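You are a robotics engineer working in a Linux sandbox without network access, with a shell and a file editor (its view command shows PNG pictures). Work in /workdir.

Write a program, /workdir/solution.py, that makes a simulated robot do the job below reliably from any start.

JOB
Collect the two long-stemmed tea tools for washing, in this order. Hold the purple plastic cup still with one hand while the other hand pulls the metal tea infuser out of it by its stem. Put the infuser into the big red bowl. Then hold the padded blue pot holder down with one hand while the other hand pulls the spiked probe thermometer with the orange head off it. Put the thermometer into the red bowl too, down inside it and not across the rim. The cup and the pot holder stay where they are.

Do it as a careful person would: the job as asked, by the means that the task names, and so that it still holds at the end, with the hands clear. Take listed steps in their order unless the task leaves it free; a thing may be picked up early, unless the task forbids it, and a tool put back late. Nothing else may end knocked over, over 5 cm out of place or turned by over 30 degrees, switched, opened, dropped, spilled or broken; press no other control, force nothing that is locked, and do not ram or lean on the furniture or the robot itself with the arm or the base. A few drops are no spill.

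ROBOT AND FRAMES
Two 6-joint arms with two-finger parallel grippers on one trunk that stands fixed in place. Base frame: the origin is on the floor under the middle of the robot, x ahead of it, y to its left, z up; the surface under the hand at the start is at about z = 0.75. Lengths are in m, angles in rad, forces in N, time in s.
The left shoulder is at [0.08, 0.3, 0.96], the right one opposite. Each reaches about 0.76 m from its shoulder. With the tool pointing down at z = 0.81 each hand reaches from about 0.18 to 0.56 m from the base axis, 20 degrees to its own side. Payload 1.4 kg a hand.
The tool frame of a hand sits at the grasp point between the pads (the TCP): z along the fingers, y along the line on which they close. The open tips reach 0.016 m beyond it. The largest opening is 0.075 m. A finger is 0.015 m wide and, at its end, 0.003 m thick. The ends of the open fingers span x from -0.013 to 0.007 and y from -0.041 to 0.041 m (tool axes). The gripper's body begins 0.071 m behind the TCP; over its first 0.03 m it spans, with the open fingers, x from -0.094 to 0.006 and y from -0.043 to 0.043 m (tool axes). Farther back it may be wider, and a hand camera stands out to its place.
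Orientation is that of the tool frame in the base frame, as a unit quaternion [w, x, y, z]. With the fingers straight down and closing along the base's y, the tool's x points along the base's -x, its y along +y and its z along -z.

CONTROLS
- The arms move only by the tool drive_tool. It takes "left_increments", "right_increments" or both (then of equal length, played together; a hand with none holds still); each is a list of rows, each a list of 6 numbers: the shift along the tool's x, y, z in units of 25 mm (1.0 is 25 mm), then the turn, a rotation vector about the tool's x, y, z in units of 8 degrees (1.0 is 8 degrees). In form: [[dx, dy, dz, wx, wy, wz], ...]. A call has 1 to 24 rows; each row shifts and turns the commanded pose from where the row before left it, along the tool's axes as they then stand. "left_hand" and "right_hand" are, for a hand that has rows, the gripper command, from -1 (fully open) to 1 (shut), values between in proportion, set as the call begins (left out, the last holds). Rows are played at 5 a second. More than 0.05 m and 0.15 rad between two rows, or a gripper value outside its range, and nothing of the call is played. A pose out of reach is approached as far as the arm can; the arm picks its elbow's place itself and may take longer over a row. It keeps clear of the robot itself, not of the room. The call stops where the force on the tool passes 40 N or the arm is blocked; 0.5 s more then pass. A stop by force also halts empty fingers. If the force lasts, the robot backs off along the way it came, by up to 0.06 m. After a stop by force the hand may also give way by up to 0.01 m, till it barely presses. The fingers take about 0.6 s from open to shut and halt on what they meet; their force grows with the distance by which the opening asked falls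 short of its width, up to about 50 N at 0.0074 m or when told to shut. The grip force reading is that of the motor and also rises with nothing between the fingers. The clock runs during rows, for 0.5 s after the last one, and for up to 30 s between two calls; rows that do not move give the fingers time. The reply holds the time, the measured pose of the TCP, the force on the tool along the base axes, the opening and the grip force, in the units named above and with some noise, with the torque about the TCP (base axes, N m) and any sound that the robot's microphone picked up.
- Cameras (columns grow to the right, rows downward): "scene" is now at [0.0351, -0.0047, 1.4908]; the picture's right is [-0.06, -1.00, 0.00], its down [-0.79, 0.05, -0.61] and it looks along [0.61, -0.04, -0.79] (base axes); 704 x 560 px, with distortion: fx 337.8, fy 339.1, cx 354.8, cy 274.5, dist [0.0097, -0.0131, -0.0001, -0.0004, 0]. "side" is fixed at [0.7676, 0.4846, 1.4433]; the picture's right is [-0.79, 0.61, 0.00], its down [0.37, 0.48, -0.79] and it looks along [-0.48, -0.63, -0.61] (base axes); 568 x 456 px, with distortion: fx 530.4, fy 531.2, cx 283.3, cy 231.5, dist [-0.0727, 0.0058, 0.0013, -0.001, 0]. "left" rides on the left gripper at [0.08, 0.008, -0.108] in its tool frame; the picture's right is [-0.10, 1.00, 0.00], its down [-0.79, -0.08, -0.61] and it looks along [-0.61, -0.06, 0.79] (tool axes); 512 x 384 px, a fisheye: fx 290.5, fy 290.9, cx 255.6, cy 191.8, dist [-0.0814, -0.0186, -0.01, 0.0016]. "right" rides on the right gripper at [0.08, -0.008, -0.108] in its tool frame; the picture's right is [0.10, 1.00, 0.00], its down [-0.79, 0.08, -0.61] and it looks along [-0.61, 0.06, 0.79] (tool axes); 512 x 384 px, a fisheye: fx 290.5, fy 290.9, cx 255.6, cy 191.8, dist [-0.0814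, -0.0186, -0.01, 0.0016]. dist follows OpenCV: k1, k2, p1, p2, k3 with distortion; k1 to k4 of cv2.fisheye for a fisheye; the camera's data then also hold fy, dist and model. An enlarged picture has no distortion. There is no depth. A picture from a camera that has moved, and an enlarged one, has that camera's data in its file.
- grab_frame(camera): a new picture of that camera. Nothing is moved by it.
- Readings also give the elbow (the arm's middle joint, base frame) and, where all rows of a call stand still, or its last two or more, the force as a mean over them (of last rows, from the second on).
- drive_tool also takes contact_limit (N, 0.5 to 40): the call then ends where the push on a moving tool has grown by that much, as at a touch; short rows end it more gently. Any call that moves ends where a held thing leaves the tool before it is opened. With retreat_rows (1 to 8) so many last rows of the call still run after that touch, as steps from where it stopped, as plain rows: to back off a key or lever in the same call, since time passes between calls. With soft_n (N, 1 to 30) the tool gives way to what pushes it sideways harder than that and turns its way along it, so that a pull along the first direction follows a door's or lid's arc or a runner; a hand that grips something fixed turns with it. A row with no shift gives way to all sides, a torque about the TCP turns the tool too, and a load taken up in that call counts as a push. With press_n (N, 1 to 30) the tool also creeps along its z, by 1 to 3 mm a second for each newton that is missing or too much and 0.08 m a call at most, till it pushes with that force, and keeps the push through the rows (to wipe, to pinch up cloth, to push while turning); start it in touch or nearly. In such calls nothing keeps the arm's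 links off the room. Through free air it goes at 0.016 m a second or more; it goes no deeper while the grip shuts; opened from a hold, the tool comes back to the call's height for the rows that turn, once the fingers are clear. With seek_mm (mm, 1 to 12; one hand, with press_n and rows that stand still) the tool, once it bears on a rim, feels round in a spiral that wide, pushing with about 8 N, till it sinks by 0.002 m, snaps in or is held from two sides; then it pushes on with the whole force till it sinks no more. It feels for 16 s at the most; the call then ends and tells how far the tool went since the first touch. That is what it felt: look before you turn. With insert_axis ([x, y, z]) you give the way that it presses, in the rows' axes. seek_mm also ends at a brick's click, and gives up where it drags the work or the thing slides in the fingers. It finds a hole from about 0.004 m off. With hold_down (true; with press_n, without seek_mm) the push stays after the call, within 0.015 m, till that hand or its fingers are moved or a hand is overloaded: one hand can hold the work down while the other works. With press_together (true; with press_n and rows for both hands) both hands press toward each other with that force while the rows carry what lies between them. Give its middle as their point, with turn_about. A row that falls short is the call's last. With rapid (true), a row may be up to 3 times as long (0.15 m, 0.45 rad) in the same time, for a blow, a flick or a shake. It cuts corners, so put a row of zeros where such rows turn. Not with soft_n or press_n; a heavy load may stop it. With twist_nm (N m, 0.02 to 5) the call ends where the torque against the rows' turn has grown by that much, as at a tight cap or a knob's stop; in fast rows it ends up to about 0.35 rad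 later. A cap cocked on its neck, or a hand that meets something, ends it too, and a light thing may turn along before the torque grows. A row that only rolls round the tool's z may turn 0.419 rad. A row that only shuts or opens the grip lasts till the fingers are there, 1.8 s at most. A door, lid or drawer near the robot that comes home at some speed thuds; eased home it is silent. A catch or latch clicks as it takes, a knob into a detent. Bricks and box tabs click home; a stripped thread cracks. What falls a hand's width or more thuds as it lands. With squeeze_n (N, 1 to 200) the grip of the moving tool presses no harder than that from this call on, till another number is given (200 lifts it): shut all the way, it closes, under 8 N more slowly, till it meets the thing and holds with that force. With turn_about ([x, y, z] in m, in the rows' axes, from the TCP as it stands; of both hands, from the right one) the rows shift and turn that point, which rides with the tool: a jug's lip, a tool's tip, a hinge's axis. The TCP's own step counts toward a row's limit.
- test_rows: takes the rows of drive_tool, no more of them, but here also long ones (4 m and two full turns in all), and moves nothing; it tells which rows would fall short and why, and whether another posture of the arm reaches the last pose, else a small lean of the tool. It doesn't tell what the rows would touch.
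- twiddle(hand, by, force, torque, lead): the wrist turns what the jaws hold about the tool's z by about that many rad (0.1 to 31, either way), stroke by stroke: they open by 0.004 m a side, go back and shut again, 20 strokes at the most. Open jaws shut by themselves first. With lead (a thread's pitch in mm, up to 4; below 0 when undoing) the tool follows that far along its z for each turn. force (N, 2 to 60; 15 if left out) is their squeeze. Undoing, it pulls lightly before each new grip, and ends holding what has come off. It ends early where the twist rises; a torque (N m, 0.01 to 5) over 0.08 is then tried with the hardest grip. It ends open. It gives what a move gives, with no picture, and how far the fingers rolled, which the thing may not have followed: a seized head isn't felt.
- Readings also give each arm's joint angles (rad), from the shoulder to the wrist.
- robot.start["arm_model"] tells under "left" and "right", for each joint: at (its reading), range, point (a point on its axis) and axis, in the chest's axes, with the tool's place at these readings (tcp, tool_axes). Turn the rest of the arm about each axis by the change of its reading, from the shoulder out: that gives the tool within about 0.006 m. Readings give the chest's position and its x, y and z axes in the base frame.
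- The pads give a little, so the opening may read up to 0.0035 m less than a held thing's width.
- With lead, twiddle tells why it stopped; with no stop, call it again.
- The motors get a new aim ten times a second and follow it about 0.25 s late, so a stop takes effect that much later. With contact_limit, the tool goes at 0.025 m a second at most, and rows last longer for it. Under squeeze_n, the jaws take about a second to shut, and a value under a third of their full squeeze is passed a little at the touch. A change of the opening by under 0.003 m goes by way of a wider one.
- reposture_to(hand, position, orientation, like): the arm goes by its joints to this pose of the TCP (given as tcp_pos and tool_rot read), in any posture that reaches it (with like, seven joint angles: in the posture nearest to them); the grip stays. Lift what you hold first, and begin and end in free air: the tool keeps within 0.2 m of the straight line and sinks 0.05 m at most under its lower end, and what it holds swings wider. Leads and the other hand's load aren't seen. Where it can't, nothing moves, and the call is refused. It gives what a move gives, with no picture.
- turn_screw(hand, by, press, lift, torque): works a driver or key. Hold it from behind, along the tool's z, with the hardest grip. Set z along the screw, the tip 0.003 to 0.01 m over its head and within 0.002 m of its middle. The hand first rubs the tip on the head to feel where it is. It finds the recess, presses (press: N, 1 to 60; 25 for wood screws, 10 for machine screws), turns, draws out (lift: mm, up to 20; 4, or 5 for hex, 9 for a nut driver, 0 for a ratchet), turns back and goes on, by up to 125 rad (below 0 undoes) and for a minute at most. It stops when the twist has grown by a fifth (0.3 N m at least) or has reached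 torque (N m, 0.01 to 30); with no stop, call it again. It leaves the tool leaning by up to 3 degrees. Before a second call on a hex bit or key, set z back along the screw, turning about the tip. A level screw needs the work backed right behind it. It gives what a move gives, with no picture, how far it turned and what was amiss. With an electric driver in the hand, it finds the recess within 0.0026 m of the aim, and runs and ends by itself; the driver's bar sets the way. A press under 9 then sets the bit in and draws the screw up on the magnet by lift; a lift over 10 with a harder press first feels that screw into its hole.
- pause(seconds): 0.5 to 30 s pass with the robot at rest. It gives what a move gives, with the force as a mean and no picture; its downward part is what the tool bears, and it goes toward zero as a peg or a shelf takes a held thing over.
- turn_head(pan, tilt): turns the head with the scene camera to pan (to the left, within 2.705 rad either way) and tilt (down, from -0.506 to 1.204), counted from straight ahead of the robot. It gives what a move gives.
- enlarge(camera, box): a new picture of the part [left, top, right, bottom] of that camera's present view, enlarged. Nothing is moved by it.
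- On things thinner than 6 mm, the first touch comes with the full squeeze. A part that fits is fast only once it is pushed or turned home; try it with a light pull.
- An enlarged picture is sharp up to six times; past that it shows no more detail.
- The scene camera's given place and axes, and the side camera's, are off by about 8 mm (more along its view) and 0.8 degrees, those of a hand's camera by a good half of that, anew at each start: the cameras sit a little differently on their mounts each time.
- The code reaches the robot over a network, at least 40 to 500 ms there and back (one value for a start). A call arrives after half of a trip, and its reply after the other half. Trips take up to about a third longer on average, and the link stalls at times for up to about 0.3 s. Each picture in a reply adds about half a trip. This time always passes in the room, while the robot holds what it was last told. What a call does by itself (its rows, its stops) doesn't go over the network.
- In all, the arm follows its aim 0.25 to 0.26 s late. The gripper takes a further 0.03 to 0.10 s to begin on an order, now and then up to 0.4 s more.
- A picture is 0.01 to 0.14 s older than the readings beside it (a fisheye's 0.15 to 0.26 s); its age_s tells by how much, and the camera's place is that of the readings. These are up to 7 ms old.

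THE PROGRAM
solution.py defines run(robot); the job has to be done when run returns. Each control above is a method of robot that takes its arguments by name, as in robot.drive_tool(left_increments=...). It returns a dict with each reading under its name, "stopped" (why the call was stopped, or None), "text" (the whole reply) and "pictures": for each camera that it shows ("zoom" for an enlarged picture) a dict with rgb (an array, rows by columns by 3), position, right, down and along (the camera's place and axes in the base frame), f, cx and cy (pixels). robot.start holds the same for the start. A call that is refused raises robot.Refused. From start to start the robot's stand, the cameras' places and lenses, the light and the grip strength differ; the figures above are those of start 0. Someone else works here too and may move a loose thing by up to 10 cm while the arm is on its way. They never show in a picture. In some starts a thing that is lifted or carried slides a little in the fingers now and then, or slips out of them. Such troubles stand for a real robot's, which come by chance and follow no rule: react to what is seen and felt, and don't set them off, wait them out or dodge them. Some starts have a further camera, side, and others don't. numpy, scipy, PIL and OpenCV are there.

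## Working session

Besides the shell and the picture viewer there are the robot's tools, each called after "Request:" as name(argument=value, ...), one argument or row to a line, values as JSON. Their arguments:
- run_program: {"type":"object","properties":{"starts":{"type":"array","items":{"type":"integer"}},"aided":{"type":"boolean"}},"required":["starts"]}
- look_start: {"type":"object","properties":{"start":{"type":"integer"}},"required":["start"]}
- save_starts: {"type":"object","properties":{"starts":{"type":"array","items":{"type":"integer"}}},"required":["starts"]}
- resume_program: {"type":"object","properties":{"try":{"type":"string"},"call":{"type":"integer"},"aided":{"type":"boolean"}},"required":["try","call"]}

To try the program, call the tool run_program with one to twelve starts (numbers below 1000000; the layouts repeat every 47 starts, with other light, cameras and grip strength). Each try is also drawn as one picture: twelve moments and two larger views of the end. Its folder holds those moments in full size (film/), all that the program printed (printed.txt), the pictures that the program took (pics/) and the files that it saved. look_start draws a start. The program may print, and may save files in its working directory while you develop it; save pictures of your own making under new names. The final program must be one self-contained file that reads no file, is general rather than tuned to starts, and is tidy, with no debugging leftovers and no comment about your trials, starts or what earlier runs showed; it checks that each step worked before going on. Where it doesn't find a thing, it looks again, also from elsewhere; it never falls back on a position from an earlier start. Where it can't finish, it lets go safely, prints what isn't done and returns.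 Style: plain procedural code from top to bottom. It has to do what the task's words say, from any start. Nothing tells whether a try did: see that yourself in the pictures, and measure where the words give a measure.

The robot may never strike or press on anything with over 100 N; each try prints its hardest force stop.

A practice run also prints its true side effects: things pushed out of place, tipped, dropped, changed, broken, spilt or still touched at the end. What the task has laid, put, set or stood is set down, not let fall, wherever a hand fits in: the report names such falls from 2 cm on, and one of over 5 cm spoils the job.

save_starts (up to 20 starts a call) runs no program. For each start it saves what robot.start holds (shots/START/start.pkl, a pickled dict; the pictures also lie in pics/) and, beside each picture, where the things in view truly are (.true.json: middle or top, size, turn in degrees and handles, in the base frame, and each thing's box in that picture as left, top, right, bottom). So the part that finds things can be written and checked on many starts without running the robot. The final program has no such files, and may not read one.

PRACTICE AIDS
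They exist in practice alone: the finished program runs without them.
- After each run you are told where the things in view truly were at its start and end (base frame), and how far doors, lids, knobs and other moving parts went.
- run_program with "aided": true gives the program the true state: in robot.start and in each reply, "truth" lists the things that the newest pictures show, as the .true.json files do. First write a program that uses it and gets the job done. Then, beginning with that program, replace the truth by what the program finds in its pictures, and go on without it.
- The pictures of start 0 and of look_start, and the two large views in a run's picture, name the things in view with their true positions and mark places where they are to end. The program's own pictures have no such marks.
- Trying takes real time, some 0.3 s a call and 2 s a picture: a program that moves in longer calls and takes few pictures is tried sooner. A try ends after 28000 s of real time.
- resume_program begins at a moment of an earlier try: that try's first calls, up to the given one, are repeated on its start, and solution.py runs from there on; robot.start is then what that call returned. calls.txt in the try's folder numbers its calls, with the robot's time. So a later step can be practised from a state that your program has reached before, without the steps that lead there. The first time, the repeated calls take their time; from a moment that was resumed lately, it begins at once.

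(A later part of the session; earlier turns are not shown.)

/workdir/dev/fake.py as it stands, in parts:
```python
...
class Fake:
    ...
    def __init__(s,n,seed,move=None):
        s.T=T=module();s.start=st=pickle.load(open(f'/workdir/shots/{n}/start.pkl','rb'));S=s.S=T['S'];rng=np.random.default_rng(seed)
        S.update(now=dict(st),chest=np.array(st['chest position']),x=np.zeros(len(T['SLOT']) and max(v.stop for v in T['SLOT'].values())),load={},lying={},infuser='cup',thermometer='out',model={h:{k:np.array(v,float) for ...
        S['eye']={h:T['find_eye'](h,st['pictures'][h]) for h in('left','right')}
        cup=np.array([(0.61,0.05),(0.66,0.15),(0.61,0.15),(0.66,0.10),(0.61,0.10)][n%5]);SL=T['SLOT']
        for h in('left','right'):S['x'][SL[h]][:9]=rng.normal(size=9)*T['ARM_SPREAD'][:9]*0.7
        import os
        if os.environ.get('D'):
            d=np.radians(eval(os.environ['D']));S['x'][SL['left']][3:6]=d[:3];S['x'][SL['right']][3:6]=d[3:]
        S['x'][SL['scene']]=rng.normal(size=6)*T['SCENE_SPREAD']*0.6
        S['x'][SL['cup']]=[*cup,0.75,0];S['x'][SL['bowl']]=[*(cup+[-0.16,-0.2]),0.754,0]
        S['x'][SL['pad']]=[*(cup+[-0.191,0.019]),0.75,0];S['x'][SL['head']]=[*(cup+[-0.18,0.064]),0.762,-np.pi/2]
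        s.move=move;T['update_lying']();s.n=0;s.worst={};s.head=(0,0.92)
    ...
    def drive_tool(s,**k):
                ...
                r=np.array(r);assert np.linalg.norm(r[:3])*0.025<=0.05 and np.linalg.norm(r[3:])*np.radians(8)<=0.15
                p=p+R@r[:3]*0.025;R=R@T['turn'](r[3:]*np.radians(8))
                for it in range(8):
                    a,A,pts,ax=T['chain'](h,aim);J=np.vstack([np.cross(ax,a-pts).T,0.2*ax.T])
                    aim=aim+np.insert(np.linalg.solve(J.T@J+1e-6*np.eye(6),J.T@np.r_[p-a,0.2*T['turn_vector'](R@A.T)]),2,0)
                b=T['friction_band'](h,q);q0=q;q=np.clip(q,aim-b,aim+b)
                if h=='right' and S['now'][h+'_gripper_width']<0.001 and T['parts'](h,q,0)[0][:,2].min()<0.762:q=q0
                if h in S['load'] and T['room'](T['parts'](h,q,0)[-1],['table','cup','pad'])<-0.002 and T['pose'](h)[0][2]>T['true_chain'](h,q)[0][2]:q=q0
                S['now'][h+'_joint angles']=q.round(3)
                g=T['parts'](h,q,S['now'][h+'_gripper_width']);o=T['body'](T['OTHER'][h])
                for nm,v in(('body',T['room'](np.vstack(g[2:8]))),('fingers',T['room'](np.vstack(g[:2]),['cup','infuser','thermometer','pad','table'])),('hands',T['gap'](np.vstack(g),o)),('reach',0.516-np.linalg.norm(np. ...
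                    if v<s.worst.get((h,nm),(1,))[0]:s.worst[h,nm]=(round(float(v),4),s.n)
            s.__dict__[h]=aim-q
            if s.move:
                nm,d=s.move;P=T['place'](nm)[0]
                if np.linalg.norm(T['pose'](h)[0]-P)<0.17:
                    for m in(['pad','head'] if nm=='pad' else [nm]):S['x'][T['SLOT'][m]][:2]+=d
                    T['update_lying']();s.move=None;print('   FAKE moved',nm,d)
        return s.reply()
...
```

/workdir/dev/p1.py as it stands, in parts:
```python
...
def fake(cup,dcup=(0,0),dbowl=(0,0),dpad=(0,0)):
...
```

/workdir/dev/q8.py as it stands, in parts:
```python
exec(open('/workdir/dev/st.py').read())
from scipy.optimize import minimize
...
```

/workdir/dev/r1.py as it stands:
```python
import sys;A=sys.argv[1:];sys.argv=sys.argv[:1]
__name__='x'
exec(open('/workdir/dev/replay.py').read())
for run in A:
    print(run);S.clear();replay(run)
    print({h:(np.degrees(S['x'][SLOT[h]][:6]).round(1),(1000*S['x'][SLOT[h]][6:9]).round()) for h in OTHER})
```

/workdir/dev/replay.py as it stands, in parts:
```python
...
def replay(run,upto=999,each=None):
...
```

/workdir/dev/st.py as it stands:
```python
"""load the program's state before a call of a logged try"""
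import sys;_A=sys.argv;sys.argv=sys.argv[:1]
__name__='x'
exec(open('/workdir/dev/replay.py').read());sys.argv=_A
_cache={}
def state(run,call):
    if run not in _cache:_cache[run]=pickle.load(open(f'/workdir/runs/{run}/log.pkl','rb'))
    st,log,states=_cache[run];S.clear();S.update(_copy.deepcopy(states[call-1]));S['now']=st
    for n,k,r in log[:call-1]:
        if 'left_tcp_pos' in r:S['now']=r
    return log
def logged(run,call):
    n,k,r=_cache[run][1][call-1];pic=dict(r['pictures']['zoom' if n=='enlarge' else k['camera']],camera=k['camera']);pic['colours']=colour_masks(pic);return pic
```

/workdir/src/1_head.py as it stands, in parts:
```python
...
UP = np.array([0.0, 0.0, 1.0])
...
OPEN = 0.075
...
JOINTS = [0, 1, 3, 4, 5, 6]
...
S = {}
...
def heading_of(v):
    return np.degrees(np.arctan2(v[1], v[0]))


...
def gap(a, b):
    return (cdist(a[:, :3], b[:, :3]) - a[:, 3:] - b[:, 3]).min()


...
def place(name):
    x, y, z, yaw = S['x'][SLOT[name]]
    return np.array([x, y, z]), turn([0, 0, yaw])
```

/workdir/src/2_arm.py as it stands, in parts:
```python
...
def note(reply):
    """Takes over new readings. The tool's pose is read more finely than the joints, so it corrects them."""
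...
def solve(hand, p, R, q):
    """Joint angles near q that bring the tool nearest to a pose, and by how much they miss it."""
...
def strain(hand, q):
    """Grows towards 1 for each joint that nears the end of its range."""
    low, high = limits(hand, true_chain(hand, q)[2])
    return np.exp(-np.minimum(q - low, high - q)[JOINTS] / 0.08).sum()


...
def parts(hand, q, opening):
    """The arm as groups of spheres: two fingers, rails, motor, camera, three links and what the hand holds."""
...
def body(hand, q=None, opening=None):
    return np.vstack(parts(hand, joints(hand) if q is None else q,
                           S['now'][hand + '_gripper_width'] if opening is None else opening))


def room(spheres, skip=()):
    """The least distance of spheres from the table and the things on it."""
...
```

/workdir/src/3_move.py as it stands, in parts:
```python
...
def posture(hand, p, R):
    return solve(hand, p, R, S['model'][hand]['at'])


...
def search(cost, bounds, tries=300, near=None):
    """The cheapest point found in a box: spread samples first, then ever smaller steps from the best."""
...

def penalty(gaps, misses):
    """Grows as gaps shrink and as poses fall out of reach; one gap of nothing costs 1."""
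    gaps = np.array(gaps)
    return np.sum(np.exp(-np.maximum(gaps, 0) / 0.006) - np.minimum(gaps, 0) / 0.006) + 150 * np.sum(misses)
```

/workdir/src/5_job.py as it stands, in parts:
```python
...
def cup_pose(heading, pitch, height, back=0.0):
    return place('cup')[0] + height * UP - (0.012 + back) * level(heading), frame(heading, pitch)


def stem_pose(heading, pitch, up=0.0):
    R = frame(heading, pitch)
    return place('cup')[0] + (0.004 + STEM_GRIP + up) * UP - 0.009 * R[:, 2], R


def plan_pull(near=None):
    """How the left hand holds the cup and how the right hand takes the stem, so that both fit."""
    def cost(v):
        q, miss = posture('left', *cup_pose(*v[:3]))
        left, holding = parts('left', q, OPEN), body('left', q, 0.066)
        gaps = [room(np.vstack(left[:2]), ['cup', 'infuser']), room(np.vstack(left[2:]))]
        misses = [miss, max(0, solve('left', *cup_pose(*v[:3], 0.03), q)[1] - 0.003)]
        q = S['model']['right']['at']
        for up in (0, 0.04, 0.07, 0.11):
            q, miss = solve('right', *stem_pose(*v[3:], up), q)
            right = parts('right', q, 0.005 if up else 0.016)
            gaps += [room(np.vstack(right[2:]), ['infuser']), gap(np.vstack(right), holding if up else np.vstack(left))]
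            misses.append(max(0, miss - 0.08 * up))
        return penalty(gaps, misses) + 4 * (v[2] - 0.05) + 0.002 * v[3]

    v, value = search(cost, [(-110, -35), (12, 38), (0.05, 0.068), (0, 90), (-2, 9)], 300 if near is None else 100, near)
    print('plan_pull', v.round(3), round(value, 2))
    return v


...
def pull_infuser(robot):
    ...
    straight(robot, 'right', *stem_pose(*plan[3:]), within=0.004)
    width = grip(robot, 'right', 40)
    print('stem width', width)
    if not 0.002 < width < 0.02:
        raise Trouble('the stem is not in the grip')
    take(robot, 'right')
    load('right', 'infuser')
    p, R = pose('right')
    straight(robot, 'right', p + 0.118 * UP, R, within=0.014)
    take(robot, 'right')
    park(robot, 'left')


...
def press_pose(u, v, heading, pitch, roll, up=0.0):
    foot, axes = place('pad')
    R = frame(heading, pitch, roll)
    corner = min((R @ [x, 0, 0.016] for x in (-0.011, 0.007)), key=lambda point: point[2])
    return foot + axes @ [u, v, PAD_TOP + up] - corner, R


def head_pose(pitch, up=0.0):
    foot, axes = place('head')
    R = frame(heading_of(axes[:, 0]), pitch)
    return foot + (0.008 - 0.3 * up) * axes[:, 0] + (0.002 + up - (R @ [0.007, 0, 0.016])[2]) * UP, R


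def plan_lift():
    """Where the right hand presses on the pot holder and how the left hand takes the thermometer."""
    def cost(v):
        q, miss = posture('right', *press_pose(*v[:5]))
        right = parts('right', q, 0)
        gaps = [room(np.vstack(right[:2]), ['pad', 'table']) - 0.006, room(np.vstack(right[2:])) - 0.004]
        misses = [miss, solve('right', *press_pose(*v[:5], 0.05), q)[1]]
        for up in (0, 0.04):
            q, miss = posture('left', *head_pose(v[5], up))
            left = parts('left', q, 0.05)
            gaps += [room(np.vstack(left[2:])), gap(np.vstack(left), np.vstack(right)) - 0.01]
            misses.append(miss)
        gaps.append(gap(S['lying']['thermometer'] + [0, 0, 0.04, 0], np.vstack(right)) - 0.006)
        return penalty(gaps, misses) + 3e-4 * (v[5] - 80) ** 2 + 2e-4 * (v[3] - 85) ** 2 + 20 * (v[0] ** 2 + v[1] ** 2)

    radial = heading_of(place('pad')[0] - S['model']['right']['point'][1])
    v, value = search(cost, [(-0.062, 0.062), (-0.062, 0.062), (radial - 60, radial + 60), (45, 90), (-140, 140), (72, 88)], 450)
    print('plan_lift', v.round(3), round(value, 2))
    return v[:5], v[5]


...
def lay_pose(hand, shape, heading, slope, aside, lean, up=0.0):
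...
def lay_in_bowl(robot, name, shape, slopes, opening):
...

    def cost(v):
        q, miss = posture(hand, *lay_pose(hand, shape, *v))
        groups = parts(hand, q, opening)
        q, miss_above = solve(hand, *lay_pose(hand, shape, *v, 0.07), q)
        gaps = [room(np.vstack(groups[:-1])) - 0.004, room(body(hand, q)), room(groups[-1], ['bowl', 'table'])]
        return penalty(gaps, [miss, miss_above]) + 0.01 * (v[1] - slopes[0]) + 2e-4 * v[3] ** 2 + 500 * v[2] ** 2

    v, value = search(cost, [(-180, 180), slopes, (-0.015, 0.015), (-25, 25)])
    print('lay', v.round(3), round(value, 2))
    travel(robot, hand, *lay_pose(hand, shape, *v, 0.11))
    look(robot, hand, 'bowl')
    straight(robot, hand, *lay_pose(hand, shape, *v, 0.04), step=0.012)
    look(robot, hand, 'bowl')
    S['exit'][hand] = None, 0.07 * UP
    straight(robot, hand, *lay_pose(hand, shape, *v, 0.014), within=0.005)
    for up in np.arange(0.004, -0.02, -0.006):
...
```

```bash
cd /workdir && python3 - <<'EOF'
def sub(f,a,b):
    s=open(f).read(); assert s.count(a)==1,(f,a,s.count(a)); open(f,'w').write(s.replace(a,b))
def cut(f,a,b,new):
    s=open(f).read(); i=s.index(a); j=s.index(b,i); open(f,'w').write(s[:i]+new+s[j:])
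cut('src/3_move.py','def penalty','    gaps = np.array','''def effort(hand, p, R, q=None, leeway=0.0):
    """The posture for a pose, and a cost that grows as the pose nears or leaves the arm's reach."""
    q, miss = solve(hand, p, R, S['model'][hand]['at'] if q is None else q)
    return q, 150 * max(0, miss - leeway) + 0.3 * strain(hand, q)


def penalty(gaps):
    """Grows as gaps shrink; one gap of nothing costs 1."""
''')
sub('src/3_move.py',' + 150 * np.sum(misses)','')
cut('src/5_job.py',"        q, miss = posture('left', *cup_pose","    v, value = search(cost, [(-110",'''        q, total = effort('left', *cup_pose(*v[:3]))
        total += effort('left', *cup_pose(*v[:3], 0.03), q, 0.003)[1] / 2
        left, holding = parts('left', q, OPEN), body('left', q, 0.066)
        gaps, q = [room(np.vstack(left[:2]), ['cup', 'infuser']), room(np.vstack(left[2:]))], None
        for up in (0, 0.04, 0.07, 0.11):
            q, value = effort('right', *stem_pose(*v[3:], up), q, 0.08 * up)
            total += value / (3 if up else 1)
            right = parts('right', q, 0.005 if up else 0.016)
            gaps += [room(np.vstack(right[2:]), ['infuser']), gap(np.vstack(right), holding if up else np.vstack(left))]
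        return total + penalty(gaps) + 4 * (v[2] - 0.05) + 0.002 * v[3]

''')
cut('src/5_job.py',"        q, miss = posture('right', *press_pose","    radial = heading_of(place('pad')",'''        q, total = effort('right', *press_pose(*v[:5]))
        total += effort('right', *press_pose(*v[:5], 0.05), q)[1]
        right = parts('right', q, 0)
        gaps = [room(np.vstack(right[:2]), ['pad', 'table']) - 0.006, room(np.vstack(right[2:])) - 0.004]
        for up in (0, 0.04):
            q, value = effort('left', *head_pose(v[5], up))
            total += value
            left = parts('left', q, 0.05)
            gaps += [room(np.vstack(left[2:])), gap(np.vstack(left), np.vstack(right)) - 0.01]
        gaps.append(gap(S['lying']['thermometer'] + [0, 0, 0.04, 0], np.vstack(right)) - 0.006)
        return total + penalty(gaps) + 3e-4 * (v[5] - 80) ** 2 + 2e-4 * (v[3] - 85) ** 2 + 20 * (v[0] ** 2 + v[1] ** 2)

''')
cut('src/5_job.py',"        q, miss = posture(hand, *lay_pose","    v, value = search(cost, [(-180",'''        q, total = effort(hand, *lay_pose(hand, shape, *v))
        groups = parts(hand, q, opening)
        q, value = effort(hand, *lay_pose(hand, shape, *v, 0.07), q)
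        gaps = [room(np.vstack(groups[:-1])) - 0.004, room(body(hand, q)), room(groups[-1], ['bowl', 'table'])]
        return total + value + penalty(gaps) + 0.01 * (v[1] - slopes[0]) + 2e-4 * v[3] ** 2 + 500 * v[2] ** 2

''')
sub('src/5_job.py',"p + 0.118 * UP, R, within=0.014)","p + 0.12 * UP, R, within=0.022)")
# fake
sub('dev/fake.py',"        S['eye']=","""        S['joints']={};T['note'](S['now']);S['levers']={h:T['jacobian'](p,a,b)[:3] for h in('left','right') for p,_,a,b in[T['chain'](h,T['joints'](h))]}
        S['eye']=""")
sub('dev/fake.py',"S['now'][h+'_joint angles']=q.round(3)","S['now'][h+'_joint angles']=q.round(3);S['joints'][h]=q;a,A=T['chain'](h,q)[:2];S['now'][h+'_tcp_pos']=a;S['now'][h+'_tool_rot']=np.roll(Rotation.from_matrix(A).as_quat(),1)")
sub('dev/fake.py',"('reach',0.516-np.linalg.norm(np.diff(T['true_chain'](h,q)[2][[1,3]],axis=0)))","('bend',q[3]-T['limits'](h,T['true_chain'](h,q)[2])[0][3])")
sub('dev/replay.py',"S['now']=r\n","note(r)\n")
sub('dev/st.py',"    return log\n","    S.setdefault('joints',{});note(S['now']);return log\n")
EOF
cat > dev/p5.py <<'EOF'
import sys,os;A=sys.argv[1:];sys.argv=sys.argv[:1]
sys.path.insert(0,'/workdir/dev')
import fake,numpy as np
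np.set_printoptions(suppress=True,linewidth=200,precision=2)
for n in eval(A[0]):
  for dl,dr in eval(A[1]):
    f=fake.Fake(n,0);T=f.T;S=f.S;globals().update({k:v for k,v in T.items() if not k.startswith('__')})
    S['x'][:30]=0;S['x'][3]=np.radians(dl);S['x'][18]=np.radians(dr)
    print(n,dl,dr,end=' ');v=plan_pull()
    ql,m=posture('left',*cup_pose(*v[:3]));left=parts('left',ql,OPEN);hold=body('left',ql,0.066);o=[]
    for up in (0,0.04,0.07,0.12):
        q,m2=posture('right',*stem_pose(*v[3:],up));r=parts('right',q,0.005 if up else 0.016)
        o.append((round(1000*room(np.vstack(r[2:]),['infuser'])),round(1000*gap(np.vstack(r),hold if up else np.vstack(left))),round(1000*m2)))
        if up==0:q0=q
    print('     ',ql[JOINTS],q0[JOINTS],'left room %.0f %.0f miss %.0f'%(1000*room(np.vstack(left[:2]),['cup','infuser']),1000*room(np.vstack(left[2:])),1000*m),o)
EOF
python3 dev/p5.py "[1]" "[(0,0),(6.5,6.5),(-6.5,0),(0,-6.5),(-5,-5)]" > /tmp/a.txt & python3 dev/p5.py "[0,2,3]" "[(0,0),(-6.5,-6.5)]" > /tmp/b.txt; wait; cat /tmp/a.txt /tmp/b.txt; python3 dev/r1.py 013_start2 013_start4 011_start1 2>&1 | grep -v scene | cut -c1-75 | awk '{printf "%s\n",$0}' | sed "s/{'cup.*//;s/{'bowl.*//;s/{'head.*//" | paste - - - | head -40
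```

```text
1 0 0 plan_pull [-71.74  28.66   0.05  60.23   2.51] 1.52
      [ 0.04  1.27  0.77  0.53  0.6  -0.91] [ 0.53  1.44  0.69 -0.51  1.05 -0.03] left room 31 10 miss 0 [(8, 8, 0), (14, 17, 0), (9, 19, 0), (30, 55, 0)]
1 6.5 6.5 plan_pull [-69.28  28.4    0.05  60.44   2.54] 1.79
      [ 0.04  1.07  1.17  0.16  0.63 -0.84] [ 0.55  1.29  1.   -0.78  1.07 -0.02] left room 31 10 miss 0 [(8, 7, 0), (14, 17, 0), (9, 19, 0), (30, 55, 0)]
1 -6.5 0 plan_pull [-62.69  27.87   0.05  61.47   2.69] 1.86
      [ 0.05  1.27  0.84  0.39  0.7  -0.68] [ 0.52  1.46  0.66 -0.49  1.02 -0.03] left room 32 9 miss 0 [(8, 5, 0), (15, 16, 0), (10, 20, 0), (30, 56, 0)]
1 0 -6.5 plan_pull [-69.    24.63   0.06  38.64   1.05] 2.78
      [ 0.03  1.17  0.98  0.29  0.57 -0.79] [ 0.61  1.5   0.62 -0.42  1.5  -0.  ] left room 40 11 miss 0 [(4, 1, 0), (14, 9, 0), (7, 17, 0), (27, 52, 0)]
1 -5 -5 plan_pull [-67.74  24.36   0.06  39.15   1.89] 2.45
      [ 0.03  1.28  0.79  0.43  0.59 -0.75] [ 0.61  1.45  0.71 -0.47  1.5  -0.  ] left room 40 11 miss 0 [(6, 1, 0), (13, 9, 0), (5, 17, 0), (28, 52, 0)]
0 0 0 plan_pull [-79.71  26.54   0.07  79.02   9.  ] 0.41
      [ 0.21  1.11  1.07  0.32  0.6  -0.83] [ 0.35  1.13  1.18 -0.44  0.56 -0.26] left room 40 20 miss 0 [(23, 19, 0), (30, 25, 0), (27, 21, 0), (30, 45, 0)]
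0 -6.5 -6.5 plan_pull [-74.25  26.5    0.06  77.75   9.  ] 0.47
      [ 0.21  1.17  0.99  0.34  0.66 -0.7 ] [ 0.33  1.25  0.96 -0.23  0.57 -0.25] left room 40 19 miss 0 [(23, 17, 0), (29, 25, 0), (25, 21, 0), (30, 46, 0)]
2 0 0 plan_pull [-78.6   26.73   0.06  74.31   8.82] 0.48
      [ 0.02  1.1   1.05  0.58  0.51 -1.11] [ 0.52  1.29  0.88 -0.39  0.81 -0.15] left room 40 19 miss 0 [(22, 17, 0), (28, 24, 0), (23, 21, 0), (30, 46, 0)]
2 -6.5 -6.5 plan_pull [-73.45  26.33   0.06  67.63   5.63] 0.8
      [ 0.03  1.14  1.01  0.54  0.55 -0.94] [ 0.52  1.38  0.77 -0.35  0.91 -0.08] left room 40 18 miss 0 [(15, 12, 0), (21, 22, 0), (14, 22, 0), (30, 46, 0)]
3 0 0 plan_pull [-70.91  25.8    0.06  68.86   5.42] 0.78
      [ 0.12  1.2   0.9   0.3   0.63 -0.73] [ 0.42  1.37  0.78 -0.45  0.79 -0.09] left room 40 17 miss 0 [(14, 12, 0), (21, 22, 0), (14, 23, 0), (30, 47, 0)]
3 -6.5 -6.5 plan_pull [-63.57  27.32   0.05  58.59   2.11] 2.21
      [ 0.13  1.29  0.81  0.33  0.74 -0.6 ] [ 0.44  1.45  0.71 -0.43  0.99 -0.02] left room 31 7 miss 0 [(7, 4, 0), (13, 16, 0), (7, 21, 0), (29, 56, 0)]
013_start2	   [8] left dtcp [3.0, 5.0, -14.0] 	   [10] left dtcp [1.0, -1.0, 2.0] 
   [12] left dtcp [-1.0, 2.0, 1.0] 	   [15] right dtcp [-0.0, -4.0, -1.0] 	   [17] right dtcp [-1.0, 1.0, -2.0] 
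   [19] left dtcp [0.0, 0.0, 0.0] 	   [21] right dtcp [2.0, -5.0, -4.0] 	   [27] left dtcp [0.0, 0.0, 0.0] 
   [30] right dtcp [-0.0, 1.0, 1.0] 	   [33] right dtcp [-0.0, 0.0, 1.0] 	   [35] right dtcp [-0.0, -0.0, -0.0] {} [] 0 
   [40] right dtcp [-0.0, 4.0, 1.0] 	   [42] right dtcp [1.0, -1.0, 0.0] 	   [49] right dtcp [1.0, -3.0, 1.0] 
   [51] right dtcp [-0.0, -0.0, 0.0] 	   [53] right dtcp [-1.0, 2.0, -1.0] 	   [59] right dtcp [-1.0, -2.0, -2.0] 
   [65] left dtcp [2.0, -0.0, -1.0] 	   [67] left dtcp [0.0, -0.0, -0.0] 	   [70] left dtcp [-0.0, -0.0, 0.0] 
   [72] left dtcp [-0.0, -1.0, -1.0] 	   [78] left dtcp [1.0, 2.0, -1.0] 	   [80] left dtcp [0.0, 1.0, 1.0] 
   [85] left dtcp [1.0, -1.0, 1.0] 	   [87] left dtcp [-1.0, -0.0, -0.0] 	   [89] left dtcp [-0.0, 0.0, -2.0] 
{'left': (array([-0.2,  0.1,  0. ,  5.9, -0.4,  0.9]), array([2., 3., 0.]))	013_start4	   [8] left dtcp [-1.0, 0.0, 3.0] 
   [10] left dtcp [0.0, -1.0, -1.0] 	   [12] left dtcp [1.0, 0.0, -0.0] 	   [15] right dtcp [-5.0, 3.0, 7.0] 
   [17] right dtcp [-2.0, 0.0, -3.0] 	   [19] left dtcp [0.0, 1.0, 1.0] 	   [21] right dtcp [5.0, -3.0, 1.0] 
   [36] left dtcp [-1.0, -0.0, 0.0] 	   [38] left dtcp [1.0, -1.0, -1.0] 	   [40] left dtcp [0.0, 1.0, 1.0] 
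   [43] right dtcp [-1.0, 1.0, 2.0] 	   [45] right dtcp [3.0, 3.0, 8.0] 	   [47] left dtcp [0.0, 0.0, 0.0] 
   [49] right dtcp [1.0, -5.0, -10.0] 	   [55] left dtcp [-2.0, -1.0, -0.0] 	   [59] right dtcp [-4.0, -4.0, -1.0] 
   [64] right dtcp [-0.0, -1.0, -0.0] 	   [73] right dtcp [1.0, 2.0, 3.0] 	   [75] right dtcp [-2.0, 1.0, 0.0] 
   [82] right dtcp [-0.0, -1.0, -0.0] 	   [84] right dtcp [-0.0, 0.0, 0.0] 	   [86] right dtcp [-0.0, -0.0, -0.0] 
   [92] right dtcp [1.0, -0.0, -2.0] 	   [98] left dtcp [2.0, 0.0, -0.0] 	   [100] left dtcp [0.0, 1.0, 0.0] 
   [103] left dtcp [0.0, -0.0, 0.0] 	   [105] left dtcp [-1.0, -2.0, -1.0] 	   [110] left dtcp [0.0, -0.0, -2.0] 
   [112] left dtcp [0.0, 0.0, 1.0] {} [(37, 	{'left': (array([-0.1,  0. ,  0.2, -0.8,  0. , -0.4]), array([-1.,  4.,  0.	011_start1
   [8] left dtcp [-2.0, 3.0, 1.0] 	   [10] left dtcp [-0.0, -0.0, -1.0] 	   [13] right dtcp [3.0, -8.0, -6.0] 
   [15] right dtcp [-2.0, 3.0, -4.0] 	   [17] left dtcp [1.0, 0.0, 0.0] 	   [19] right dtcp [0.0, -5.0, -1.0] 
   [25] left dtcp [-0.0, 0.0, -1.0] 	   [28] right dtcp [0.0, 1.0, 0.0] {} [] 0 	   [32] right dtcp [0.0, 0.0, 0.0] {} [] 0 
   [34] right dtcp [0.0, 0.0, 0.0] {} [] 0 	   [39] right dtcp [-0.0, 2.0, 2.0] 	   [41] right dtcp [-2.0, 1.0, 1.0] 
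   [50] right dtcp [0.0, -0.0, -1.0] 	   [52] right dtcp [0.0, -1.0, -0.0] 	   [54] right dtcp [-0.0, 1.0, 1.0] 
   [60] right dtcp [2.0, -1.0, -2.0] 	   [66] left dtcp [-0.0, 0.0, 1.0] 	   [68] left dtcp [0.0, -1.0, 0.0] 
   [71] left dtcp [-0.0, 0.0, -0.0] 	   [73] left dtcp [-0.0, -2.0, -0.0] 	   [78] left dtcp [-1.0, 1.0, -2.0] 
   [80] left dtcp [-1.0, -2.0, -0.0] 	   [85] left dtcp [-1.0, 1.0, -0.0] 	   [87] left dtcp [0.0, 0.0, -0.0] 
   [89] left dtcp [0.0, 1.0, 0.0] 	{'left': (array([-0.5,  0. ,  0.1, -0.1, -0.7,  0.5]), array([-1.,  3., -3.	
```

```bash
cd /workdir && cat build.sh && wc -l src/* && cat src/1_head.py src/2_arm.py
```

```text
#!/bin/sh
cd /workdir
cat src/[0-9]_*.py > solution.py
[ "$1" = final ] || cat src/debug.py >> solution.py
python3 -m py_compile solution.py
  127 src/1_head.py
  139 src/2_arm.py
  164 src/3_move.py
  315 src/4_see.py
  300 src/5_job.py
   54 src/debug.py
 1099 total
"""Takes the tea infuser out of the cup and the thermometer off the pot holder, and lays both in the bowl.

The arms' readings are off by some millimetres and degrees, so every picture refines one estimate that holds
both the arms' errors and the places of the things. Hand poses are searched for against a model of the table.
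"""
import cv2
import numpy as np
from scipy.spatial.distance import cdist
from scipy.spatial.transform import Rotation

UP = np.array([0.0, 0.0, 1.0])
TABLE = 0.75
MAT = 0.004
OPEN = 0.075
OTHER = {'left': 'right', 'right': 'left'}
JOINTS = [0, 1, 3, 4, 5, 6]
STIFFNESS = np.array([80, 80, 80, 10, 10, 10])
STRETCH, STRAIGHT_ELBOW = 0.516, 0.24  # From shoulder to wrist with a straight arm, and the elbow's angle then.
LEAST_BEND = 0.6  # A straighter elbow is too near the end of the reach to be steered.

# Profiles (radius, height over the foot) and sizes of the things.
CUP = np.array([[0.0266, 0], [0.0357, 0.095]])
BOWL = np.array([[0.051, 0], [0.0675, 0.015], [0.0806, 0.03], [0.0913, 0.043], [0.097, 0.06], [0.103, 0.078],
                 [0.107, 0.096], [0.1095, 0.101]])
BOWL_INSIDE = np.array([[0, 0.007], [0.05, 0.007], [0.064, 0.017], [0.077, 0.032], [0.087, 0.045], [0.093, 0.061],
                        [0.099, 0.079], [0.104, 0.101]])
PAD_SIDE, PAD_TOP = 0.184, 0.012
PROBE_TIP = 0.154
INFUSER_LENGTH, STEM_GRIP = 0.14, 0.104

# Where each unknown lies in the estimate. An arm has six joint offsets, a shift of its base and a small shift and
# turn that hold only near its last picture. A thing has x, y, the height of its foot and its turn.
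SLOT = {'left': slice(0, 15), 'right': slice(15, 30), 'scene': slice(30, 36), 'cup': slice(36, 40),
        'bowl': slice(40, 44), 'pad': slice(44, 48), 'head': slice(48, 52)}
ARM_SPREAD = np.r_[0.01, 0.011, 0.008, 0.055, 0.025, 0.05, np.repeat([0.002, 0.0014, 0.005], 3)]
ARM_DRIFT = np.repeat([0.003, 0.008, 0.0015, 0, 0], 3)
SCENE_SPREAD = np.array([0.008, 0.008, 0.01, 0.015, 0.015, 0.015])
FOOT = {'cup': TABLE, 'bowl': TABLE + MAT, 'pad': TABLE, 'head': TABLE + PAD_TOP}
ROUGH = {'cup': 0.0005, 'bowl': 0.001, 'pad': 0.004, 'head': 0.0006}
COLOUR = {'cup': 'purple', 'bowl': 'red', 'pad': 'blue', 'head': 'red'}

S = {}


class Trouble(Exception):
    """A step that did not work."""


# ---------------------------------------------------------------- geometry

def unit(v):
    return np.asarray(v, float) / np.linalg.norm(v)


def turn(vector):
    return cv2.Rodrigues(np.asarray(vector, float))[0]


def turn_vector(matrix):
    return Rotation.from_matrix(matrix).as_rotvec()


def level(heading):
    return np.array([np.cos(np.radians(heading)), np.sin(np.radians(heading)), 0.0])


def heading_of(v):
    return np.degrees(np.arctan2(v[1], v[0]))


def frame(heading, pitch, roll=0.0):
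    """Tool axes that point along a heading and down by a pitch (degrees). Unrolled, the camera is underneath."""
    z = level(heading) * np.cos(np.radians(pitch)) - UP * np.sin(np.radians(pitch))
    y = level(heading + 90)
    return np.column_stack([np.cross(y, z), y, z]) @ turn([0, 0, np.radians(roll)])


def lathe(profile, n=48):
    a = np.arange(n) * 2 * np.pi / n
    return np.vstack([np.column_stack([r * np.cos(a), r * np.sin(a), np.full(n, z)]) for r, z in profile])


def slab(length, width, corner, heights):
    a = (np.arange(32) + 0.5) * np.pi / 16
    x = np.sign(np.cos(a)) * (length / 2 - corner) + corner * np.cos(a)
    y = np.sign(np.sin(a)) * (width / 2 - corner) + corner * np.sin(a)
    return np.vstack([np.column_stack([x, y, np.full(32, z)]) for z in heights])


def rod(a, b, radius, n):
    return np.column_stack([np.linspace(a, b, n), np.full(n, radius)])


def balls(points, radius):
    return np.column_stack([points, np.full(len(points), radius)])


def moved(spheres, p, R):
    return np.column_stack([spheres[:, :3] @ R.T + p, spheres[:, 3]])


def gap(a, b):
    return (cdist(a[:, :3], b[:, :3]) - a[:, 3:] - b[:, 3]).min()


def from_profile(points, foot, profile):
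    """Distance of points from the wall of a round thing."""
    q = np.column_stack([np.hypot(*(points[:, :2] - foot[:2]).T), points[:, 2] - foot[2]])[:, None] - profile[:-1]
    edge = np.diff(profile, axis=0)
    t = np.clip((q * edge).sum(2) / (edge * edge).sum(1), 0, 1)
    return np.linalg.norm(q - t[..., None] * edge, axis=2).min(1)


SHAPE = {'cup': lathe(CUP), 'bowl': lathe(BOWL), 'pad': slab(PAD_SIDE, PAD_SIDE, 0.034, [0.005, 0.009]),
         'head': np.vstack([slab(0.0756, 0.0274, 0.0128, [0.004, 0.0123]), slab(0.068, 0.02, 0.009, [0.0005, 0.0165])])}

# Both tools as spheres, lying along x: the infuser from its basket's end, the thermometer from its head's middle.
INFUSER = np.vstack([balls(lathe([(0.018, h) for h in (0.002, 0.023, 0.044)], 10)[:, [2, 0, 1]], 0.002),
                     rod([0.05, 0, 0], [0.12, 0, 0], 0.003, 8), rod([0.13, 0, 0], [0.134, 0, 0], 0.009, 2)])
THERMOMETER = np.vstack([balls(slab(0.06, 0.012, 0.0055, [0])[::2], 0.008),
                         rod([0.04, 0, 0], [PROBE_TIP - 0.002, 0, 0], 0.002, 12)])


def place(name):
    x, y, z, yaw = S['x'][SLOT[name]]
    return np.array([x, y, z]), turn([0, 0, yaw])


# ---------------------------------------------------------------- the arms and the room they need

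def joints(hand):
    return S['joints'][hand].copy()


def chain(hand, q):
    """TCP, tool axes, joint points and joint axes of the arm model at the angles q."""
    model = S['model'][hand]
    R, t, points, axes = np.eye(3), S['chest'], [], []
    for k in JOINTS:
        points.append(R @ model['point'][k] + t)
        axes.append(R @ model['axis'][k])
        R = R @ turn(model['axis'][k] * (q[k] - model['at'][k]))
        t = points[-1] - R @ model['point'][k]
    return R @ model['tcp'] + t, R @ model['tool_axes'].T, np.array(points), np.array(axes)


def jacobian(p, points, axes):
    return np.vstack([np.cross(axes, p - points).T, 0.2 * axes.T])


def read_pose(hand):
    return np.array(S['now'][hand + '_tcp_pos']), Rotation.from_quat(np.roll(S['now'][hand + '_tool_rot'], -1)).as_matrix()


def note(reply):
    """Takes over new readings. The tool's pose is read more finely than the joints, so it corrects them."""
    S['now'] = reply
    for hand in OTHER:
        q, (p, R) = np.array(reply[hand + '_joint angles'], float), read_pose(hand)
        at, axes_now, points, axes = chain(hand, q)
        J, error = jacobian(at, points, axes), np.r_[p - at, 0.2 * turn_vector(R @ axes_now.T)]
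        S['joints'][hand] = q + np.insert(np.linalg.solve(J.T @ J + 1e-3 * np.eye(6), J.T @ error), 2, 0)


def base_shift(hand, error):
    """The readings are calibrated at the start pose: there, this shift makes up for the joints' offsets."""
    return error[6:9] - S['levers'][hand] @ error[:6]


def true_chain(hand, q, x=None):
    error = (S['x'] if x is None else x)[SLOT[hand]]
    p, R, points, axes = chain(hand, q + np.insert(error[:6], 2, 0))
    shift = base_shift(hand, error) + error[9:12]
    return p + shift, turn(error[12:]) @ R, points + shift, axes


def pose(hand):
    return true_chain(hand, joints(hand))[:2]


def limits(hand, points):
    """The joints' usable ranges. The elbow must stay bent, truly and as read, and by about the same angle."""
    low, high = S['model'][hand]['range'].T + np.array([[0.06], [-0.06]])
    farther = base_shift(hand, S['x'][SLOT[hand]]) @ unit(points[3] - points[1])
    read = np.linspace(LEAST_BEND, 1.6, 400)
    true = STRAIGHT_ELBOW + 2 * np.arccos(np.minimum(1, np.cos((read - STRAIGHT_ELBOW) / 2) + farther / STRETCH))
    low[[2, 3, 5]] = 0, read[np.argmax((true > LEAST_BEND) & (np.abs(true - read) < 0.33))], 0.25
    high[[2, 4, 5]] = 0, 1.25, 2.9
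    return low, high


def solve(hand, p, R, q):
    """Joint angles near q that bring the tool nearest to a pose, and by how much they miss it."""
    for _ in range(20):
        at, axes_now, points, axes = true_chain(hand, q)
        low, high = limits(hand, points)
        error = np.r_[p - at, 0.2 * cv2.Rodrigues(R @ axes_now.T)[0][:, 0]]
        J = np.insert(jacobian(at, points, axes), 2, 0, axis=1)
        for _ in range(2):
            step = np.linalg.solve(J.T @ J + 1e-5 * np.eye(7), J.T @ error)
            J[:, ((q <= low + 0.004) & (step < 0)) | ((q >= high) & (step > 0))] = 0
        after = np.clip(q + step * min(1, 0.5 / (np.abs(step).max() + 1e-9)), low, high)
        if np.abs(after - q).max() < 5e-4:
            break
        q = after
    return q, np.linalg.norm(error)


def strain(hand, q):
    """Grows towards 1 for each joint that nears the end of its range."""
    low, high = limits(hand, true_chain(hand, q)[2])
    return np.exp(-np.minimum(q - low, high - q)[JOINTS] / 0.08).sum()


def finger():
    points = []
    for z in np.linspace(0.0145, -0.067, 10):
        edge, thick = np.interp(z, [-0.058, 0.016], [-0.094, -0.011]), np.interp(z, [-0.058, 0.016], [0.025, 0.003])
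        for x in np.linspace(edge + 0.0015, 0.0075, 2 + int((0.009 - edge) / 0.012)):
            points += [[x, y, z] for y in ([0.0015, thick - 0.0015] if thick > 0.005 else [thick / 2])]
    return balls(np.array(points), 0.002)


FINGER = finger()
RAILS = balls(np.array([[x, y, z] for x in np.linspace(-0.089, 0.003, 9) for y in np.linspace(-0.04, 0.04, 8)
                        for z in (-0.071, -0.087) if z > -0.08 or abs(y) > 0.039 or abs(x + 0.043) > 0.045]), 0.006)
MOTOR = rod([-0.044, 0, -0.11], [-0.044, 0, -0.19], 0.035, 4)
LENS = np.vstack([rod([-0.01, 0, -0.118], [0.075, 0, -0.118], 0.008, 9), [[0.086, 0, -0.116, 0.016]]])


def parts(hand, q, opening):
    """The arm as groups of spheres: two fingers, rails, motor, camera, three links and what the hand holds."""
    p, R, points, _ = true_chain(hand, q)
    one = FINGER + [0, opening / 2, 0, 0]
    lens = LENS + np.outer(np.linspace(0, 1, len(LENS)), [0, S['eye'][hand]['position'][1], 0, 0])
    groups = [moved(g, p, R) for g in (one, one * [1, -1, 1, 1], RAILS, MOTOR, lens)]
    groups += [rod(points[1], points[2], 0.05, 5), rod(points[2], points[3], 0.045, 7), rod(points[3], points[4], 0.04, 3)]
    return groups + ([moved(S['load'][hand], p, R)] if hand in S['load'] else [])


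def body(hand, q=None, opening=None):
    return np.vstack(parts(hand, joints(hand) if q is None else q,
                           S['now'][hand + '_gripper_width'] if opening is None else opening))


def room(spheres, skip=()):
    """The least distance of spheres from the table and the things on it."""
    spheres = spheres[spheres[:, 2] - spheres[:, 3] < TABLE + 0.19]
    if not len(spheres):
        return 0.04
    P, away = spheres[:, :3], [np.full(len(spheres), 0.08)]
    if 'table' not in skip:
        away.append(P[:, 2] - TABLE - MAT)
    if 'bowl' not in skip:
        foot = place('bowl')[0]
        away.append(from_profile(P, foot, np.vstack([[0, 0.004], BOWL[1:]]) - [0.002, 0]) - 0.003)
    if 'cup' not in skip:
        foot = place('cup')[0]
        away.append(from_profile(P, foot, CUP))
    if 'pad' not in skip:
        foot, R = place('pad')
        out = np.abs((P - foot) @ R) - [PAD_SIDE / 2, PAD_SIDE / 2, PAD_TOP]
        away.append(np.linalg.norm(np.maximum(out, 0), axis=1) + np.minimum(out.max(1), 0))
    least = (np.min(away, 0) - spheres[:, 3]).min()
    return min([least, 0.04] + [gap(spheres, s) for name, s in S['lying'].items() if name not in skip])
```

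```bash
cd /workdir && cat src/3_move.py
```

```text
# ---------------------------------------------------------------- moving

def call(robot, **arguments):
    note(robot.drive_tool(**arguments))
    return not S['now']['stopped'] and 'out of reach' not in S['now']['text']


def friction_band(hand, q):
    """How far each joint's aim must lead before the joint follows."""
    points = chain(hand, q)[2]
    return np.array([0.0035, 0.025 * np.linalg.norm((points[4] - points[1])[:2]), 0, 0.006, 0.006, 0.004, 0.003])


def between(hand, route, step):
    """Joint angles along a route, at most a step of the tool apart."""
    path = []
    for a, b in zip(route, route[1:]):
        (p, R), (p2, R2) = chain(hand, a)[:2], chain(hand, b)[:2]
        span = max(np.linalg.norm(p2 - p), np.linalg.norm(turn_vector(R.T @ R2)) / 4, np.abs(b - a).max() / 8, 1e-6)
        path += list(np.linspace(a, b, int(np.ceil(span / step)) + 1)[1:])
    return path


def drive(robot, hand, route, step=0.025, free=True):
    """Plays a route of joint angles, leading each joint by its friction; returns how far off the tool ends.

    What the joints then lack is sag in free air, which later moves keep making up for; else it is a push to undo.
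    """
    q, slack = joints(hand), S['slack'][hand]
    p, R = chain(hand, q + slack)[:2]
    rows = []
    for goal in between(hand, [q] + route, step):
        band = friction_band(hand, goal)
        q, slack = goal, np.clip(slack + 12 * (goal - q), -band, band)
        p2, R2 = chain(hand, q + slack)[:2]
        w = turn_vector(R.T @ R2)
        n = 1 + int(max(np.linalg.norm(p2 - p) / (1.8 * step), np.linalg.norm(w) / 0.14))
        for _ in range(n):
            rows.append((np.r_[R.T @ (p2 - p) / 0.025, w / np.radians(8)] / n).tolist())
            R = R @ turn(w / n)
        p = p2
    rows += [[0.0] * 6] * 2
    for i in range(0, len(rows), 24):
        if not call(robot, **{hand + '_increments': rows[i:i + 24]}):
            S['slack'][hand] = np.zeros(7)
            raise Trouble('the %s arm was stopped: %s' % (hand, S['now']['stopped'] or 'out of reach'))
    S['slack'][hand] = slack if free else q + slack - joints(hand)
    return np.linalg.norm(chain(hand, q)[0] - chain(hand, joints(hand))[0])


def line(hand, p, R):
    """Postures along a straight line from where the tool is to a pose."""
    p0, R0 = pose(hand)
    w, route = turn_vector(R0.T @ R), [joints(hand)]
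    for t in np.linspace(0, 1, 2 + int(np.linalg.norm(p - p0) / 0.02))[1:]:
        route.append(solve(hand, p0 + t * (p - p0), R0 @ turn(t * w), route[-1])[0])
    return route[1:]


def straight(robot, hand, p, R, within=0.012, step=0.007):
    """Moves the tool along a line through free air and corrects until it is that near."""
    for _ in range(4):
        route = line(hand, p, R)
        if np.linalg.norm(true_chain(hand, route[-1])[0] - p) > within + 0.006:
            raise Trouble('the %s hand cannot reach that far' % hand)
        miss = drive(robot, hand, route, step)
        if not within < miss < 0.03:
            break
    if miss > within + 0.004:
        raise Trouble('the %s hand did not get where it was sent' % hand)


def posture(hand, p, R):
    return solve(hand, p, R, S['model'][hand]['at'])


def park_posture(hand):
    return posture(hand, np.array([0.34, 0.37 if hand == 'left' else -0.37, TABLE + 0.25]), frame(0, 75))[0]


def way_to(hand, goal):
    """The shortest of some routes to a posture that keeps clear of the things and the other arm."""
    start, other = joints(hand), body(OTHER[hand])

    def free(q):
        spheres = body(hand, q)
        return min(room(spheres), gap(spheres, other))

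    def raised(q, height, back):
        p, R = true_chain(hand, q)[:2]
        return solve(hand, p + height * UP - back * unit((p - S['model'][hand]['point'][1]) * [1, 1, 0]), R, q)[0]

    routes = [[]]
    for height, back in ((0.05, 0), (0.1, 0), (0.06, 0.06), (0.15, 0.05)):
        a, b = raised(start, height, back), raised(goal, height, back)
        routes += [[a], [b], [a, b]]
    routes.append([a, park_posture(hand), b])
    ends, best = min(free(start), free(goal)), (-1, [])
    for via in routes:
        path = between(hand, [start] + via + [goal], 0.02)
        margins = [free(q) - min(0.025, ends - 0.004 + 0.004 * min(i, len(path) - 1 - i)) for i, q in enumerate(path)]
        if min(margins) > best[0]:
            best = min(margins), via
        if best[0] >= 0:
            break
    return best[1] + [goal]


def travel(robot, hand, p, R):
    if drive(robot, hand, way_to(hand, posture(hand, p, R)[0])) > 0.045:
        raise Trouble('the %s arm was held up' % hand)


def back_out(robot, hand):
    """If the hand is at work on something, it lets go and leaves by the way noted for that."""
    if hand in S['exit']:
        opening, shift = S['exit'].pop(hand)
        if opening:
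            open_to(robot, hand, opening)
        p, R = pose(hand)
        drive(robot, hand, line(hand, p + shift, R), 0.008)


def park(robot, hand):
    back_out(robot, hand)
    if np.abs(joints(hand) - park_posture(hand)).max() > 0.1:
        drive(robot, hand, way_to(hand, park_posture(hand)))


def open_to(robot, hand, opening):
    call(robot, **{hand + '_increments': [[0.0] * 6] * 3, hand + '_hand': float(1 - 2 * opening / OPEN)})


def grip(robot, hand, force):
    call(robot, squeeze_n=force, **{hand + '_increments': [[0.0] * 6] * 7, hand + '_hand': 1.0})
    return S['now'][hand + '_gripper_width']


def search(cost, bounds, tries=300, near=None):
    """The cheapest point found in a box: spread samples first, then ever smaller steps from the best."""
    rng = np.random.default_rng(0)
    low, high = np.array(bounds, float).T
    samples = rng.uniform(low, high, (tries // 3, len(low))) if near is None else [near]
    least, best = min(((cost(v), v) for v in samples), key=lambda pair: pair[0])
    for spread in np.geomspace(0.25 if near is None else 0.08, 0.02, tries):
        v = np.clip(best + spread * (high - low) * rng.normal(size=len(low)) * (rng.random(len(low)) < 0.5), low, high)
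        value = cost(v)
        if value < least:
            least, best = value, v
    return best, least


def effort(hand, p, R, q=None, leeway=0.0):
    """The posture for a pose, and a cost that grows as the pose nears or leaves the arm's reach."""
    q, miss = solve(hand, p, R, S['model'][hand]['at'] if q is None else q)
    return q, 150 * max(0, miss - leeway) + 0.3 * strain(hand, q)


def penalty(gaps):
    """Grows as gaps shrink; one gap of nothing costs 1."""
    gaps = np.array(gaps)
    return np.sum(np.exp(-np.maximum(gaps, 0) / 0.006) - np.minimum(gaps, 0) / 0.006)
```

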